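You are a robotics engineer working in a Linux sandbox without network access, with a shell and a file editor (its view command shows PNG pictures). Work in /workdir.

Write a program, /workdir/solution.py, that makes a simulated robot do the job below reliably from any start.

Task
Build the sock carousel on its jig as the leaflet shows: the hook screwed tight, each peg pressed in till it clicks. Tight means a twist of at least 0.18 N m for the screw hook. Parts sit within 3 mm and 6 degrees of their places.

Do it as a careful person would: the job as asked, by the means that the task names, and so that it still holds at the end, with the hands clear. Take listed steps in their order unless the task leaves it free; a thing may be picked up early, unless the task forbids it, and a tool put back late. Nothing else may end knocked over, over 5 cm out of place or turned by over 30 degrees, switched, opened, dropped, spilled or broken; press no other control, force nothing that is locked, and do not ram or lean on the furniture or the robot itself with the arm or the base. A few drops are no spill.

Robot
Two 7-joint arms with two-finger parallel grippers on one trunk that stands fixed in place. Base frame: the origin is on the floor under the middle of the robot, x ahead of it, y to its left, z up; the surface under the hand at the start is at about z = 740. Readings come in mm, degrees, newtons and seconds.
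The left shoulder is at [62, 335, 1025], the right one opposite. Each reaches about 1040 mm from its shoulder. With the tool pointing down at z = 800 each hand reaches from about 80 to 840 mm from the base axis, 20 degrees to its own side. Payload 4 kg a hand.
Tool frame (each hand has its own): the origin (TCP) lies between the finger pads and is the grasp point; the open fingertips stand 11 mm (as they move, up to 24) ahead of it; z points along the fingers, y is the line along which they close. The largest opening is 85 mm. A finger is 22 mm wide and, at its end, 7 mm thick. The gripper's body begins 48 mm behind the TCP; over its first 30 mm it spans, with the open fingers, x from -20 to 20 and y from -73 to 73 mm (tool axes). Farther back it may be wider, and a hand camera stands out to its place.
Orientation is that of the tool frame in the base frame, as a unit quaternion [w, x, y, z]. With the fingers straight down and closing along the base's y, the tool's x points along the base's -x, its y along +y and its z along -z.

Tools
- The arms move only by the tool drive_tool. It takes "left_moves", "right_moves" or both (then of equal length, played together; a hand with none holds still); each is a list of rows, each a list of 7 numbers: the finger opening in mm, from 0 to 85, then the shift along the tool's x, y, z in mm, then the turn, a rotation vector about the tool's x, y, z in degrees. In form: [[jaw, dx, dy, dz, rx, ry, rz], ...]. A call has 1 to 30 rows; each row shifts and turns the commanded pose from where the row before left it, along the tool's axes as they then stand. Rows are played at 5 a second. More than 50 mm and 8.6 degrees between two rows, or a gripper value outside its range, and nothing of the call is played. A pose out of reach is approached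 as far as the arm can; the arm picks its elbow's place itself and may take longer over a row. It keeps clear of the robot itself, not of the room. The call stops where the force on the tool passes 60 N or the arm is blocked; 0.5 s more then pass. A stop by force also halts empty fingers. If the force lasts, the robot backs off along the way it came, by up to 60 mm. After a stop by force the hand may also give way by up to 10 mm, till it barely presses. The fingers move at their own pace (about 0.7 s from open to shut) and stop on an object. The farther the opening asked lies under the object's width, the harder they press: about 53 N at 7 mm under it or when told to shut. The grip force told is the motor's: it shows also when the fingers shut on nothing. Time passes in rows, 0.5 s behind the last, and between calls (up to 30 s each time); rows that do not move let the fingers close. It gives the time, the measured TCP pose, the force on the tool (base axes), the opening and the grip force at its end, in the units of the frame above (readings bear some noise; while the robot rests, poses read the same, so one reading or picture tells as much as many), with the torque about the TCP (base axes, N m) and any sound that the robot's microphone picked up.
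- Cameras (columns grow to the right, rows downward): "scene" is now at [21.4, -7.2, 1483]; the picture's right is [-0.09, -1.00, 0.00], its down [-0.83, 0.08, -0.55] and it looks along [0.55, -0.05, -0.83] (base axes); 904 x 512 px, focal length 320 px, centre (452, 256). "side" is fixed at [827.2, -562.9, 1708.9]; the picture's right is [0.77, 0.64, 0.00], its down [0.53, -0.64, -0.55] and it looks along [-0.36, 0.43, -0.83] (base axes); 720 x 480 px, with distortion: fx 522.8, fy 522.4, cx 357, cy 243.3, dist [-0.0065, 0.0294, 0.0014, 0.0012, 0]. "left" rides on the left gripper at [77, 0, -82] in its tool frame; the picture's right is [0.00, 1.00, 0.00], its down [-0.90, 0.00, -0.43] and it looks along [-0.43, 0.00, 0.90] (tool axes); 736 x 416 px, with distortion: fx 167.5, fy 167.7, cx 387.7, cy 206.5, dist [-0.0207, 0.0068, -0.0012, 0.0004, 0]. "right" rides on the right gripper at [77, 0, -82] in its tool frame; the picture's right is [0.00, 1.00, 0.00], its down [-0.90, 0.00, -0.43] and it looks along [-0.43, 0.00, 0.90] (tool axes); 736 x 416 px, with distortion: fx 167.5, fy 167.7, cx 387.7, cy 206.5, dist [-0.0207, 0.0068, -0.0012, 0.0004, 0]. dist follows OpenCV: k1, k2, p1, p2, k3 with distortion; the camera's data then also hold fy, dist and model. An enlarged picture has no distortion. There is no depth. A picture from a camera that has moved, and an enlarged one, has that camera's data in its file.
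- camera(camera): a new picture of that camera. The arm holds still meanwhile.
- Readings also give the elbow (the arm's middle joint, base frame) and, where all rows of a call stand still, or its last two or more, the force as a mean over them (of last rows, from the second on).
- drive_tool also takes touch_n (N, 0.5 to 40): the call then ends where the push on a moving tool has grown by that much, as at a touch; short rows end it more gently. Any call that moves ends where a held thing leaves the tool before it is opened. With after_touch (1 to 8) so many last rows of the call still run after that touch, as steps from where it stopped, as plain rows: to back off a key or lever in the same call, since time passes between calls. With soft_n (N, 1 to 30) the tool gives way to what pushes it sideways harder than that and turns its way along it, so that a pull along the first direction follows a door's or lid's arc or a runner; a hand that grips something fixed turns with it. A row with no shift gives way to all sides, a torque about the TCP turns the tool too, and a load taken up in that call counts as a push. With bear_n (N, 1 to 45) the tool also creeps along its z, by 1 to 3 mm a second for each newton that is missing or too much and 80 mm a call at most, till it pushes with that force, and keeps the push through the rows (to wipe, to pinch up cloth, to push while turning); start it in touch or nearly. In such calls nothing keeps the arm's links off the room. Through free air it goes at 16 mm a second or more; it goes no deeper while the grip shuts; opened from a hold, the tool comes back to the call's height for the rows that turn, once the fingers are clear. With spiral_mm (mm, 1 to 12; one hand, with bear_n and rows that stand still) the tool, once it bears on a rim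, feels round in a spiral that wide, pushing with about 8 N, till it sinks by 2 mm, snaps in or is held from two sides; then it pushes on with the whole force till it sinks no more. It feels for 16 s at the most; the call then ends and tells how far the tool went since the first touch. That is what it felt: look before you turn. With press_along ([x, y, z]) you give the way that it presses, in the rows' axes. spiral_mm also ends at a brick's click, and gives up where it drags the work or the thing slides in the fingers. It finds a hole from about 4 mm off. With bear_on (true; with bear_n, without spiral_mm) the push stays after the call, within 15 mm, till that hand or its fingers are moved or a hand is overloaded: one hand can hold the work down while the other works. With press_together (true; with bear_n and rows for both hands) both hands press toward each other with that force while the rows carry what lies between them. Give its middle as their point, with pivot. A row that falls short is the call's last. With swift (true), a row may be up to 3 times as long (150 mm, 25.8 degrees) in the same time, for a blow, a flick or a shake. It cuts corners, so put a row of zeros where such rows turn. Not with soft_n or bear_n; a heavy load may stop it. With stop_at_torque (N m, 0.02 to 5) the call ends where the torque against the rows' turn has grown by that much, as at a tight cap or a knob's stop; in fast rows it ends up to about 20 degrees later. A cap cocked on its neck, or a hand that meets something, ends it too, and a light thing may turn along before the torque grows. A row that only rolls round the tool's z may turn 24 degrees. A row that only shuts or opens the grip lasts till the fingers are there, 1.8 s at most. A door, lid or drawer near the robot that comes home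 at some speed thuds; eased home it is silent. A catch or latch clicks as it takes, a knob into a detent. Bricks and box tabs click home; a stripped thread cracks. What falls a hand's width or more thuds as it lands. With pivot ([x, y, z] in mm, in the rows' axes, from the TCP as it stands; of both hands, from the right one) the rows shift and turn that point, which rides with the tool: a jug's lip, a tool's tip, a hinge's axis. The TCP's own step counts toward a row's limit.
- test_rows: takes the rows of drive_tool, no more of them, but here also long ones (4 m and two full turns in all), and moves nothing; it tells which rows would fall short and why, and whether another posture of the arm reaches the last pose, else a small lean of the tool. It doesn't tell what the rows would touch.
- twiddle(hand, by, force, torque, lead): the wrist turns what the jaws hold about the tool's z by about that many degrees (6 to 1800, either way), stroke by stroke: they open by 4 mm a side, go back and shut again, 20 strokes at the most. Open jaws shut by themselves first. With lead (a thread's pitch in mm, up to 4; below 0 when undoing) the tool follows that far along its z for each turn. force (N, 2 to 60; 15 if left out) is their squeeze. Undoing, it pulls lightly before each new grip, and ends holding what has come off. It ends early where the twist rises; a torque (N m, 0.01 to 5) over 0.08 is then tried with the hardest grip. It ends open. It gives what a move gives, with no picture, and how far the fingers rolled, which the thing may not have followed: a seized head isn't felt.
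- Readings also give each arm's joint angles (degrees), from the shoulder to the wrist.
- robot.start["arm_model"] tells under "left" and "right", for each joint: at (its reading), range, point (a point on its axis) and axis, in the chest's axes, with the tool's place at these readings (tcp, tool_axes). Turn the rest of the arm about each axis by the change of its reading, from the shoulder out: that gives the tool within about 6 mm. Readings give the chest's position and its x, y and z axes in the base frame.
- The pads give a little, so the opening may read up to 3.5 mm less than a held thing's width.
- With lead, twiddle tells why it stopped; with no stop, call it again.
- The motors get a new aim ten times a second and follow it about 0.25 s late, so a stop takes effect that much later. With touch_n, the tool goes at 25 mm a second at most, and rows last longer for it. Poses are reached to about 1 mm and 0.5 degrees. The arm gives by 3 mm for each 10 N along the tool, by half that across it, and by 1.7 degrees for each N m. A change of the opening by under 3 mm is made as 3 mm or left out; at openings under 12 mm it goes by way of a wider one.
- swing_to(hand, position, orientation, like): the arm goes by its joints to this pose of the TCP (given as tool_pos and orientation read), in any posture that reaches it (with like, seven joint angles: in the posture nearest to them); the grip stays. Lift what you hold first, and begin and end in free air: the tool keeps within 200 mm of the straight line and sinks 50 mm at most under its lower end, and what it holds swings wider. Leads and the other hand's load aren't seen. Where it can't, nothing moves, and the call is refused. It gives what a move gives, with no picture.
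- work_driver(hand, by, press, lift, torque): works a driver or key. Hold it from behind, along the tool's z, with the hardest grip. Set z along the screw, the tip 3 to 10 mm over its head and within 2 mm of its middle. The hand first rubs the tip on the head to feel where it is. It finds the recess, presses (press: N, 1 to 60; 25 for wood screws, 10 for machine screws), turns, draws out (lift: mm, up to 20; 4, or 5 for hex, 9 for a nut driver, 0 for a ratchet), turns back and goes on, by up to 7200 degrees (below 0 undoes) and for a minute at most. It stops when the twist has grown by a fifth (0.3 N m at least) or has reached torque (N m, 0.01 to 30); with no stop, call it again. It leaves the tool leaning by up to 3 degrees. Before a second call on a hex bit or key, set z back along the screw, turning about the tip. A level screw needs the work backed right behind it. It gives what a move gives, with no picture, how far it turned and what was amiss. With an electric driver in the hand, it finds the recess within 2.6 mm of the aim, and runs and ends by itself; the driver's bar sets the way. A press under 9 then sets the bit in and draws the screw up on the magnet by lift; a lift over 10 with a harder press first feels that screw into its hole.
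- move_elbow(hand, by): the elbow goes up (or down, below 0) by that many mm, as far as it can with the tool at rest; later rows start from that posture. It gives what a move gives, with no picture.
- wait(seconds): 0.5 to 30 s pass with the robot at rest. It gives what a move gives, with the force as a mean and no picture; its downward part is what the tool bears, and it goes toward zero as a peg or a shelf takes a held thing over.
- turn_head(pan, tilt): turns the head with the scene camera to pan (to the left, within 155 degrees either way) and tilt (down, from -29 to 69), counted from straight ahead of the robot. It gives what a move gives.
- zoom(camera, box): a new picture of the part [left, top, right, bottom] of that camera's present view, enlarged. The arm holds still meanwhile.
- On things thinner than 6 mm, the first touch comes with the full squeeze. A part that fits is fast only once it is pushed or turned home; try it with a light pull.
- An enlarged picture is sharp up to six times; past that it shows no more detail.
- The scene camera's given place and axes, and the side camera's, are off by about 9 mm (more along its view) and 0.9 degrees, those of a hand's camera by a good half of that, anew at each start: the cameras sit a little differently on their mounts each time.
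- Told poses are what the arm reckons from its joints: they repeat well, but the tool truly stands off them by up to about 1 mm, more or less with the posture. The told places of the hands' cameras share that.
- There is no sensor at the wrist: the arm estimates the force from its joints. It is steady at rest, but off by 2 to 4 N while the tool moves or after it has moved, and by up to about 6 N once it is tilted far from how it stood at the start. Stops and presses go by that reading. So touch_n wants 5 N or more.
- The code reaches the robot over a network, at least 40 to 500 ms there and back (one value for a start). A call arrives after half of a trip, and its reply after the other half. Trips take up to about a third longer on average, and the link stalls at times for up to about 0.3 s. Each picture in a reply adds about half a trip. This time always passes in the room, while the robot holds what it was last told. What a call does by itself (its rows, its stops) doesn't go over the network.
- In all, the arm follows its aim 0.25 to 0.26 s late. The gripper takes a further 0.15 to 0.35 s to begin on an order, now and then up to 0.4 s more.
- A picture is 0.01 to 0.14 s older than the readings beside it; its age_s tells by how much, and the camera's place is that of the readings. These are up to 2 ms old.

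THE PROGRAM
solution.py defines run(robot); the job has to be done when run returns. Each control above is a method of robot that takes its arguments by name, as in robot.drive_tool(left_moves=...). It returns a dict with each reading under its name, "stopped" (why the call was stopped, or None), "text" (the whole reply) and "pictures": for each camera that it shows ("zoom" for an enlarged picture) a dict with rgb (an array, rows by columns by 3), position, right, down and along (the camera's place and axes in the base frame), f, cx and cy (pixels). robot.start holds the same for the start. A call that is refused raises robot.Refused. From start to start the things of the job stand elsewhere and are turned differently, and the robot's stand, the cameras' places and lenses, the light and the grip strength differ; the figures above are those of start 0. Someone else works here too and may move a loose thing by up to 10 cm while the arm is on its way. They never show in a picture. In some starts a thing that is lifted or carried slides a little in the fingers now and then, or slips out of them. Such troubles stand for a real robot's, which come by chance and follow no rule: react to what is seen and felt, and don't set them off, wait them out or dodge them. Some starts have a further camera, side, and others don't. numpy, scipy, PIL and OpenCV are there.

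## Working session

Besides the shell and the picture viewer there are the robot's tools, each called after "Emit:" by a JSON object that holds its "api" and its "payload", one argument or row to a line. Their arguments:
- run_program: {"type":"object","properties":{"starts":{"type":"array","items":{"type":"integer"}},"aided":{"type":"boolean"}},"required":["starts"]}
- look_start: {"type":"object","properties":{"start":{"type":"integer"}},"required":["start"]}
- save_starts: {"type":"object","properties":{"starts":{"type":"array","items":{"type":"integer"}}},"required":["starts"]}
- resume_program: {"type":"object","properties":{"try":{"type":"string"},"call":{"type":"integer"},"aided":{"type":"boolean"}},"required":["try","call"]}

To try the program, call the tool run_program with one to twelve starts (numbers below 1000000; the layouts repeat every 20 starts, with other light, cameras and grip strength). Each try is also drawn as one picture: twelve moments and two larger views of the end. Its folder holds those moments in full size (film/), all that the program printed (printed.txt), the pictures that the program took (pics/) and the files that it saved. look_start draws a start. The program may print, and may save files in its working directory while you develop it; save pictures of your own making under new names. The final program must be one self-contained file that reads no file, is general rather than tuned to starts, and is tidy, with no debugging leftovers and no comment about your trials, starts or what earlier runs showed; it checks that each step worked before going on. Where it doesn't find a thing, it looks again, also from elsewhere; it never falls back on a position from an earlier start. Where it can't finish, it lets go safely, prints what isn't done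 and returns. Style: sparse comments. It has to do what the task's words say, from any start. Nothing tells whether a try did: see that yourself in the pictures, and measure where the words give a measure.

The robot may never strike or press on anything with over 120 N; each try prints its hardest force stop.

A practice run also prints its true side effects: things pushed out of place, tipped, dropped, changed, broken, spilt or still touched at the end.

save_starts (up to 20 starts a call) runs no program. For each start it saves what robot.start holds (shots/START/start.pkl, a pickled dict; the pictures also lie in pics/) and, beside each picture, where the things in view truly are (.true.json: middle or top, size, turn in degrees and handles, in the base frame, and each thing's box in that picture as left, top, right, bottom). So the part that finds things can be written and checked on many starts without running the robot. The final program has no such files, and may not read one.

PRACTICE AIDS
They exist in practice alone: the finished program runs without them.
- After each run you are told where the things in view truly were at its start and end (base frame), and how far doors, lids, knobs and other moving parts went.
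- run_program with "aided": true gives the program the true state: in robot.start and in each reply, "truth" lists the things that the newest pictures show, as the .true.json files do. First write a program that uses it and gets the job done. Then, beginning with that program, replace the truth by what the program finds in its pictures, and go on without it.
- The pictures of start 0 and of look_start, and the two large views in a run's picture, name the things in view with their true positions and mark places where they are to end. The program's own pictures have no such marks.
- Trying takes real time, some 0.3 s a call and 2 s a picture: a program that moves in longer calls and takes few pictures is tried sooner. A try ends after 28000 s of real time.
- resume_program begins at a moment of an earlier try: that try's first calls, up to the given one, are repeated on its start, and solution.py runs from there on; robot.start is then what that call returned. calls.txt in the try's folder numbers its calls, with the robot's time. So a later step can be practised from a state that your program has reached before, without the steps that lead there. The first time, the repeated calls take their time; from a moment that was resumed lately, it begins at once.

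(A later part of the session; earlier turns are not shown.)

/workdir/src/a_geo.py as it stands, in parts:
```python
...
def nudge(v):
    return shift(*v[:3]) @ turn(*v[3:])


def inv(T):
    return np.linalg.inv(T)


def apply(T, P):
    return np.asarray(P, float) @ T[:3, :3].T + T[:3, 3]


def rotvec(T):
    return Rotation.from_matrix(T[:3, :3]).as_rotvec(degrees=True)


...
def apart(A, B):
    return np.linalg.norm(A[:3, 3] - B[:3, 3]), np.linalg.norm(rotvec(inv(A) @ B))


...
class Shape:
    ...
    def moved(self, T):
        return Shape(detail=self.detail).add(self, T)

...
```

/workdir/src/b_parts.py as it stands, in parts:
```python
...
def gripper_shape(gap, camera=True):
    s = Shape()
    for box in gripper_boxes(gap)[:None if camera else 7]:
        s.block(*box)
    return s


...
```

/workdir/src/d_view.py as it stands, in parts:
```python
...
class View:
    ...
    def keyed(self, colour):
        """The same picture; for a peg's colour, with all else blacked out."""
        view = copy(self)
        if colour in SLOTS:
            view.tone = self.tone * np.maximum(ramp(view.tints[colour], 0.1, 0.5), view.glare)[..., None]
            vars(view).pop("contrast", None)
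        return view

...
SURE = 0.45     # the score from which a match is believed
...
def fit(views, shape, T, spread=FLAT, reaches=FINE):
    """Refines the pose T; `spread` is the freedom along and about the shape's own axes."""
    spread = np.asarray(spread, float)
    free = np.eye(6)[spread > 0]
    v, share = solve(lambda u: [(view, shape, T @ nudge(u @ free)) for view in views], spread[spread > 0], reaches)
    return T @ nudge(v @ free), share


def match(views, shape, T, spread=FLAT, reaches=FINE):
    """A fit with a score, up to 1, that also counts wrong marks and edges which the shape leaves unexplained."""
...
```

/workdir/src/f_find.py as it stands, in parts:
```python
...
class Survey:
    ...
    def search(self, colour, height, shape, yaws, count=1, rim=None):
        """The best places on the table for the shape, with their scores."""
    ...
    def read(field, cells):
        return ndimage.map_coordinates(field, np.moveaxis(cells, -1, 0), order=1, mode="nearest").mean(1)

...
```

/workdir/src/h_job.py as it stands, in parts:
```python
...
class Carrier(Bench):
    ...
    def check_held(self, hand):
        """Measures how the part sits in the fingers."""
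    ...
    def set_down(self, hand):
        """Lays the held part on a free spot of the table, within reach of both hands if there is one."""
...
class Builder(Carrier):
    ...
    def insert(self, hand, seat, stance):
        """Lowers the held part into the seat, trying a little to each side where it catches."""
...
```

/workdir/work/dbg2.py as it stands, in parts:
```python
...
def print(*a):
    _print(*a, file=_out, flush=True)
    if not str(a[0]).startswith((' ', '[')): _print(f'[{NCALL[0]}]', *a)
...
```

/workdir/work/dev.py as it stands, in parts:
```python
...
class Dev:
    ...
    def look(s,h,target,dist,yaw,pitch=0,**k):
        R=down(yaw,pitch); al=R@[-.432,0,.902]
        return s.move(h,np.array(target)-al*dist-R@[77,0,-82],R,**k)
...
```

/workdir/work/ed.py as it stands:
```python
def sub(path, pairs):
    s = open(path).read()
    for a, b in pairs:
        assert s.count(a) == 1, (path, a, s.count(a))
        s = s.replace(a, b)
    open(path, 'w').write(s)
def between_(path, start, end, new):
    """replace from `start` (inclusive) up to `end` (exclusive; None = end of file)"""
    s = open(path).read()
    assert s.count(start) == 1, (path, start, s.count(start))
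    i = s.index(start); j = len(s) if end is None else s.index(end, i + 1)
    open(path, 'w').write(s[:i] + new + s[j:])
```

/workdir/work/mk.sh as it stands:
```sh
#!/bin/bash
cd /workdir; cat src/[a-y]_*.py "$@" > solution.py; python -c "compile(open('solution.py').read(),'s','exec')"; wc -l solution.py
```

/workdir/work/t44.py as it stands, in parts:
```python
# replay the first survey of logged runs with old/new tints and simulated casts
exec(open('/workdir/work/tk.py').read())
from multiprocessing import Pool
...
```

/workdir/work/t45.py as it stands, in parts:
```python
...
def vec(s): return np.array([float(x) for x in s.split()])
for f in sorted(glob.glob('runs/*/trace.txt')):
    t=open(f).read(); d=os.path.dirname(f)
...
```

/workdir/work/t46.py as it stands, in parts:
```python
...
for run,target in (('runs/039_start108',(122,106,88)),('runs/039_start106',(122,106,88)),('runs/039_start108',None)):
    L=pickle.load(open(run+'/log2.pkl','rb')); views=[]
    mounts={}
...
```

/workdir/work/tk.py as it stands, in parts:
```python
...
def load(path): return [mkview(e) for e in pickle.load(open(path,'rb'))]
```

View /workdir/work/o.png

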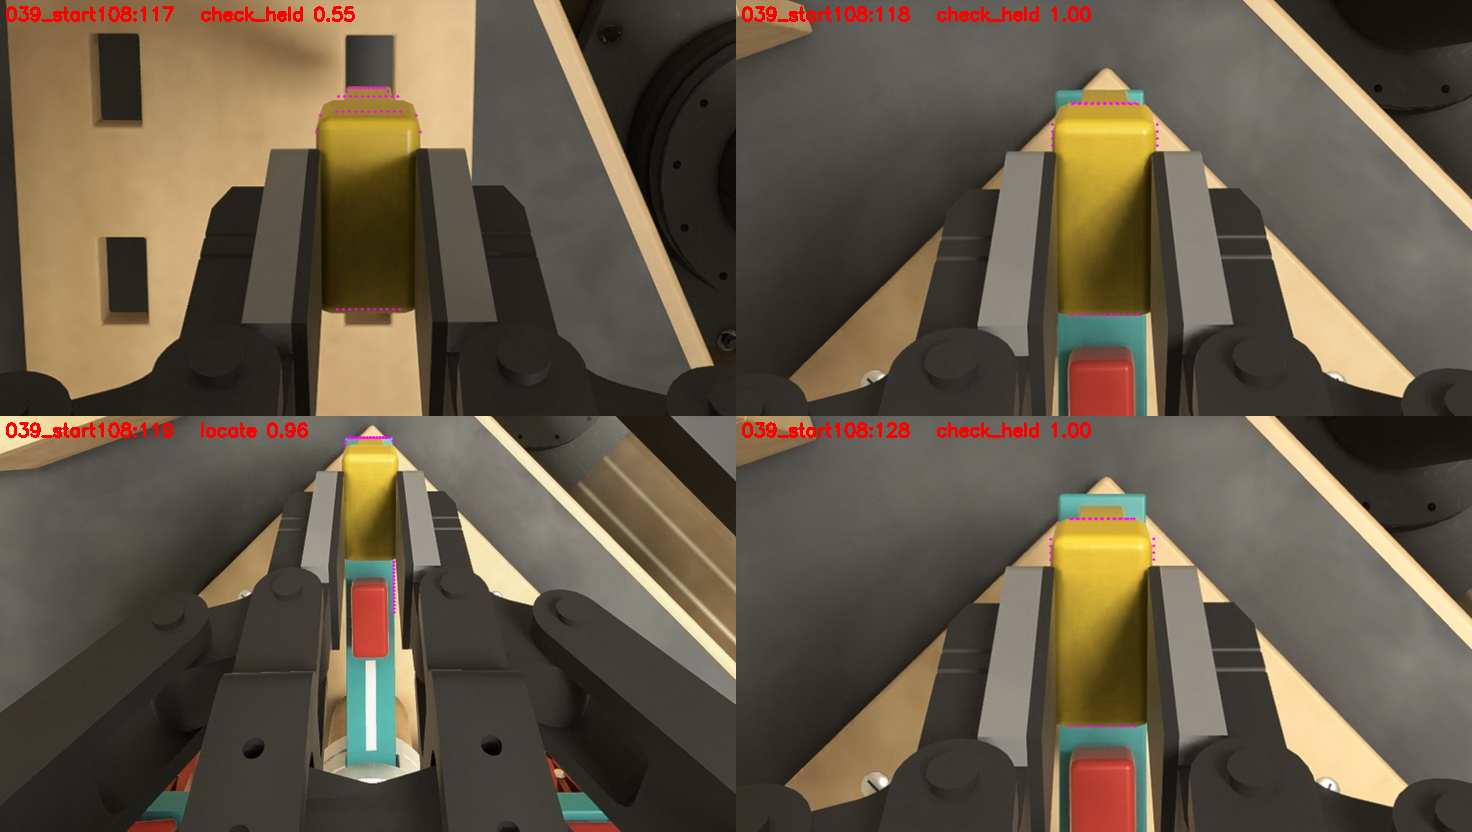

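```bash
cd /workdir && cat > work/t47.py <<'E'
exec(open('/workdir/work/tk.py').read())
import re
np.set_printoptions(precision=0)
for d in sorted(glob.glob('runs/03[1-9]*')):
    if not os.path.exists(d+'/log2.pkl') or not os.path.exists(d+'/trace.txt'): continue
    t=open(d+'/trace.txt').read().split('\n'); L=None; by={}
    for i,l in enumerate(t):
        m=re.match(r' +v(\d+) check_held .* (\S+) x (\S+)$',l)
        if m: by.setdefault(int(m[1]),[]).append((float(m[2]),float(m[3]),i))
    for n,r in by.items():
        if len(r)<10: continue
        L=L or pickle.load(open(d+'/log2.pkl','rb')); F=[f for f in L['fits'] if f['view']==n]
        if len(F)!=len(r): continue
        k=max(range(1,len(r)),key=lambda k:r[k][0]); k=k if r[k][0]>max(r[0][0]+.08,.6) else 0
        j=max(range(len(r)),key=lambda k:r[k][0]*r[k][1]**.5)
        rel=lambda k:(lambda T:f"{T[0,3]:.0f},{T[2,3]:.0f},{rotvec(T)[1]:.0f}".rjust(9))(inv(F[0]['T0'])@F[k]['T'])
        what=next((re.search(r'pick \w+ (\w+)|(?:insert|pass_on) \w+ (\w+)',l) for l in t[r[0][2]::-1] if re.search(r'pick \w+ (\w+)|(?:insert|pass_on) \w+ (\w+)',l)),None)
        nxt=[l for l in t[r[-1][2]:] if re.search('miss \[|Trying',l)][:1]; i2=t.index(nxt[0],r[-1][2]) if nxt else len(t)
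        touches=sum('touch' in l for l in t[r[-1][2]:i2])
        print(d[5:].ljust(12),f'v{n}'.ljust(4),(what[1] or what[2])[:4],*[f"|{rel(q)} {r[q][0]:.2f} {r[q][1]:.2f} n{len(F[q]['px']):3d}" for q in (0,k,j)],touches,'OK' if nxt and 'miss' in nxt[0] else nxt and nxt[0][14:40])
E
python work/t47.py > work/t47.txt; wc -l work/t47.txt; head -90 work/t47.txt
```

```text
45 work/t47.txt
032_start10  v106 yell |  1,-0,-0 0.78 0.34 n164 |  1,-0,-0 0.78 0.34 n164 |  -7,7,14 0.77 0.53 n197 1 OK
032_start10  v108 yell |  -0,-1,2 0.53 0.45 n213 | 7,-1,-12 0.88 0.41 n173 |  7,6,-14 0.81 0.52 n202 0 OK
032_start19  v44  arm |  -0,4,-3 0.40 0.34 n269 |  -0,4,-3 0.40 0.34 n269 | -8,15,-8 0.44 0.50 n275 0 the arm isn't in the left 
033_start11  v107 yell |  0,-0,-0 0.79 0.32 n 97 |  0,-0,-0 0.79 0.32 n 97 |  -7,7,13 0.78 0.59 n202 1 OK
033_start16  v107 yell |  -0,0,-0 0.85 0.22 n 79 | 8,-2,-14 0.98 0.24 n 46 | -1,9,-16 0.95 0.70 n 82 6 the yellow peg doesn't go 
033_start18  v68  red |   1,1,-0 0.86 0.25 n 86 |   1,1,-0 0.86 0.25 n 86 |  -7,8,13 0.82 0.54 n186 4 OK
033_start18  v69  red |  0,-0,-1 0.56 0.51 n230 | 8,-4,-13 0.83 0.34 n114 | -1,9,-18 0.70 0.67 n144 4 OK
033_start18  v77  red |  0,-0,-0 0.62 0.49 n 97 |  6,9,-18 0.77 0.54 n 97 |-0,10,-12 0.75 0.68 n122 0 OK
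033_start18  v122 yell |  1,-1,-0 0.77 0.35 n 91 |  1,-1,-0 0.77 0.35 n 91 |  -1,-1,5 0.82 0.50 n195 0 OK
033_start19  v132 yell |  -0,-1,1 0.82 0.24 n216 |  -0,-1,1 0.82 0.24 n216 |   -0,1,1 0.84 0.27 n236 0 the right hand can't take 
033_start19  v133 yell |  -0,-1,1 0.80 0.19 n220 |  -0,-1,1 0.80 0.19 n220 |  -5,8,14 0.76 0.25 n259 0 the right hand can't take 
033_start19  v146 yell |   1,0,-1 0.80 0.24 n259 |   1,0,-1 0.80 0.24 n259 |  -4,-2,6 0.85 0.23 n260 0 the right hand can't take 
033_start19  v159 yell |   0,-1,1 0.89 0.23 n258 |   0,-1,1 0.89 0.23 n258 |   0,-1,1 0.89 0.23 n258 0 the right hand can't take 
033_start19  v181 yell |  -1,-0,1 0.82 0.22 n237 |  -1,-0,1 0.82 0.22 n237 |  -1,-0,1 0.82 0.22 n237 0 the right hand can't take 
033_start19  v182 yell |   0,-0,1 0.84 0.22 n235 |   0,-0,1 0.84 0.22 n235 |   -0,7,6 0.72 0.34 n257 0 the right hand can't take 
033_start19  v215 yell |  -1,0,-1 0.85 0.18 n224 |  -1,0,-1 0.85 0.18 n224 |  2,-0,-9 0.75 0.26 n229 0 OK
033_start19  v216 yell |    1,1,3 0.71 0.24 n226 |  -1,1,12 0.86 0.21 n247 |  -1,1,12 0.86 0.21 n247 0 OK
033_start21  v156 yell |  -1,1,-1 0.83 0.24 n243 |  -1,1,-1 0.83 0.24 n243 |  -1,1,-1 0.83 0.24 n243 0 the left hand can't take t
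033_start21  v157 yell |   0,1,-2 0.79 0.22 n253 |   0,1,-2 0.79 0.22 n253 |  0,10,11 0.64 0.46 n300 0 the left hand can't take t
033_start21  v183 yell |  -1,2,-1 0.65 0.42 n302 | 2,-3,-13 0.77 0.22 n260 |  -1,2,-1 0.65 0.42 n302 0 the left hand can't take t
033_start21  v209 yell |   0,2,-1 0.69 0.33 n277 | 4,-6,-12 0.77 0.26 n257 |   0,2,-1 0.69 0.33 n277 0 the left hand can't take t
033_start21  v222 yell |  -1,2,-0 0.70 0.31 n281 | 4,-6,-10 0.78 0.26 n277 |  -7,3,11 0.61 0.45 n305 0 the left hand can't take t
033_start21  v235 yell |  -0,0,-0 0.64 0.44 n304 |  -0,0,-0 0.64 0.44 n304 |  -0,0,-0 0.64 0.44 n304 0 the left hand can't take t
033_start21  v248 yell |   1,-1,0 0.60 0.47 n304 |   1,-1,0 0.60 0.47 n304 |   1,-1,0 0.60 0.47 n304 0 the left hand can't take t
033_start21  v261 yell |   0,0,-0 0.60 0.48 n305 |  4,2,-11 0.70 0.28 n281 |   0,0,-0 0.60 0.48 n305 0 the left hand can't take t
033_start21  v274 yell |  -0,0,-0 0.63 0.43 n304 |  -0,0,-0 0.63 0.43 n304 |  -0,0,-0 0.63 0.43 n304 0 the left hand can't take t
033_start21  v287 yell |   0,-0,0 0.65 0.47 n304 |   0,-0,0 0.65 0.47 n304 |   0,-0,0 0.65 0.47 n304 0 the left hand can't take t
033_start21  v300 yell |  -0,-1,1 0.67 0.46 n305 |  -0,-1,1 0.67 0.46 n305 |  -0,-1,1 0.67 0.46 n305 0 the left hand can't take t
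033_start21  v313 yell |  -0,2,-1 0.61 0.44 n305 |  -0,2,-1 0.61 0.44 n305 |  -0,2,-1 0.61 0.44 n305 0 the left hand can't take t
033_start21  v326 yell |  -0,0,-0 0.63 0.43 n305 |  -0,0,-0 0.63 0.43 n305 |  -0,0,-0 0.63 0.43 n305 0 the left hand can't take t
034_start32  v90  arm |    0,1,0 0.55 0.67 n308 |    0,1,0 0.55 0.67 n308 | -6,-2,-0 0.59 0.78 n296 6 the arm doesn't go in.
034_start32  v91  arm |  1,-1,-1 0.60 0.72 n303 |  1,-1,-1 0.60 0.72 n303 |  -5,-1,0 0.64 0.75 n290 6 the arm doesn't go in.
034_start32  v93  arm |  1,-0,-1 0.59 0.69 n303 |  1,-0,-1 0.59 0.69 n303 | -4,-3,-2 0.59 0.73 n287 5 the arm doesn't go in.
034_start32  v95  arm |  0,-0,-0 0.59 0.70 n303 |  0,-0,-0 0.59 0.70 n303 |  -5,-1,0 0.59 0.73 n287 4 the arm doesn't go in.
034_start32  v97  arm |  0,-1,-0 0.58 0.71 n304 |  0,-1,-0 0.58 0.71 n304 |  -6,-1,0 0.59 0.74 n287 3 the arm doesn't go in.
034_start32  v99  arm |   0,0,-0 0.60 0.69 n307 |   0,0,-0 0.60 0.69 n307 |   0,0,-0 0.60 0.69 n307 2 the arm doesn't go in.
034_start32  v101 arm |  1,-0,-1 0.56 0.69 n309 |  1,-0,-1 0.56 0.69 n309 | -5,-2,-1 0.56 0.78 n293 1 the arm doesn't go in.
034_start32  v114 arm |   0,2,-3 0.57 0.67 n303 |   0,2,-3 0.57 0.67 n303 | -5,-3,-5 0.60 0.78 n282 6 the arm doesn't go in.
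034_start32  v116 arm |  0,-1,-0 0.59 0.67 n304 |  0,-1,-0 0.59 0.67 n304 | -5,-4,-1 0.59 0.77 n282 5 the arm doesn't go in.
034_start32  v118 arm |  0,-0,-0 0.59 0.67 n304 |  0,-0,-0 0.59 0.67 n304 | -6,-3,-0 0.59 0.78 n284 4 the arm doesn't go in.
034_start32  v120 arm |   0,0,-0 0.57 0.68 n304 |   0,0,-0 0.57 0.68 n304 | -6,-5,-3 0.61 0.78 n277 3 the arm doesn't go in.
034_start32  v122 arm |  0,-0,-0 0.57 0.67 n304 |  0,-0,-0 0.57 0.67 n304 | -5,-7,-4 0.59 0.78 n274 2 the arm doesn't go in.
034_start32  v124 arm | -0,-0,-0 0.61 0.68 n304 | -0,-0,-0 0.61 0.68 n304 | -5,-6,-3 0.61 0.78 n276 1 the arm doesn't go in.
034_start42  v77  hook |    0,0,0 0.57 0.37 n262 |-3,-10,-6 0.67 0.26 n183 |  6,-2,-9 0.62 0.34 n244 0 the hook has slipped in or
039_start108 v117 yell |   -1,1,0 0.55 0.28 n 49 | 5,-0,-11 0.97 0.15 n 39 |  -0,-0,1 0.88 0.39 n 51 6 the yellow peg doesn't go /workdir/work/t47.py:18: SyntaxWarning: invalid escape sequence '\['
  nxt=[l for l in t[r[-1][2]:] if re.search('miss \[|Trying',l)][:1]; i2=t.index(nxt[0],r[-1][2]) if nxt else len(t)
```

```bash
cd /workdir && python - <<'E'
import sys; sys.path.insert(0,'work')
from ed import *
between_('src/h_job.py','    def check_held(self, hand):','    def set_down(self, hand):','''    def check_held(self, hand):
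        """Measures how the part sits in the fingers; a long slide is believed less than a short one."""
        def worth(fitted):
            explained, of = view.explained(held, fitted[0])
            return fitted[1] * np.sqrt(explained / (of + 1e-6)) - sum(apart(fitted[0], view.tool)) / 250

        held, spread = hand.load, (1.5, 0.7, 4, 1, 4, 2)
        view = hand.look(apply(hand.pose, held.cloud), 14).keyed(hand.part.kind.colour)
        view.mask = gripper_shape(hand.gap, False).moved(view.tool)
        T, share = fit([view], held, view.tool, spread)
        if share < 0.68:
            slides = product((0, -5, 5), (0,), (0, 5, -5), (0,), (0, -10, 10), (0,))
            fits = [fit([view], held, view.tool @ nudge(v), spread) for v in slides]
            T, share = max([(T, share)] + [fitted for fitted in fits if fitted[1] > 0.6], key=worth)
        if share > SURE:
            hand.hold.pose = hand.hold.pose @ inv(T) @ view.tool

''')
E
work/mk.sh work/dbg2.py && python work/undef.py; cp -r src bak/src_040
```

```text
2319 solution.py
unused local back in add
unused local side in edges
unused local r in edges
unused local step in gripper_cloud
unused local middle in stray_pose
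unused local x in overhead
unused local y in overhead
unused local now in open_seats
unused local last in open_seats
unused local grips in takes
unused local ends in plan_pick
unused local start in twist
unused local si0 in _wrap
unused globals {'os'}
unused methods []
long lines [2168, 2174, 2182, 2189, 2204, 2205, 2207, 2211, 2218, 2224, 2227, 2228, 2233, 2238, 2243, 2245, 2253, 2257, 2258, 2267, 2285, 2290, 2299, 2310]
```

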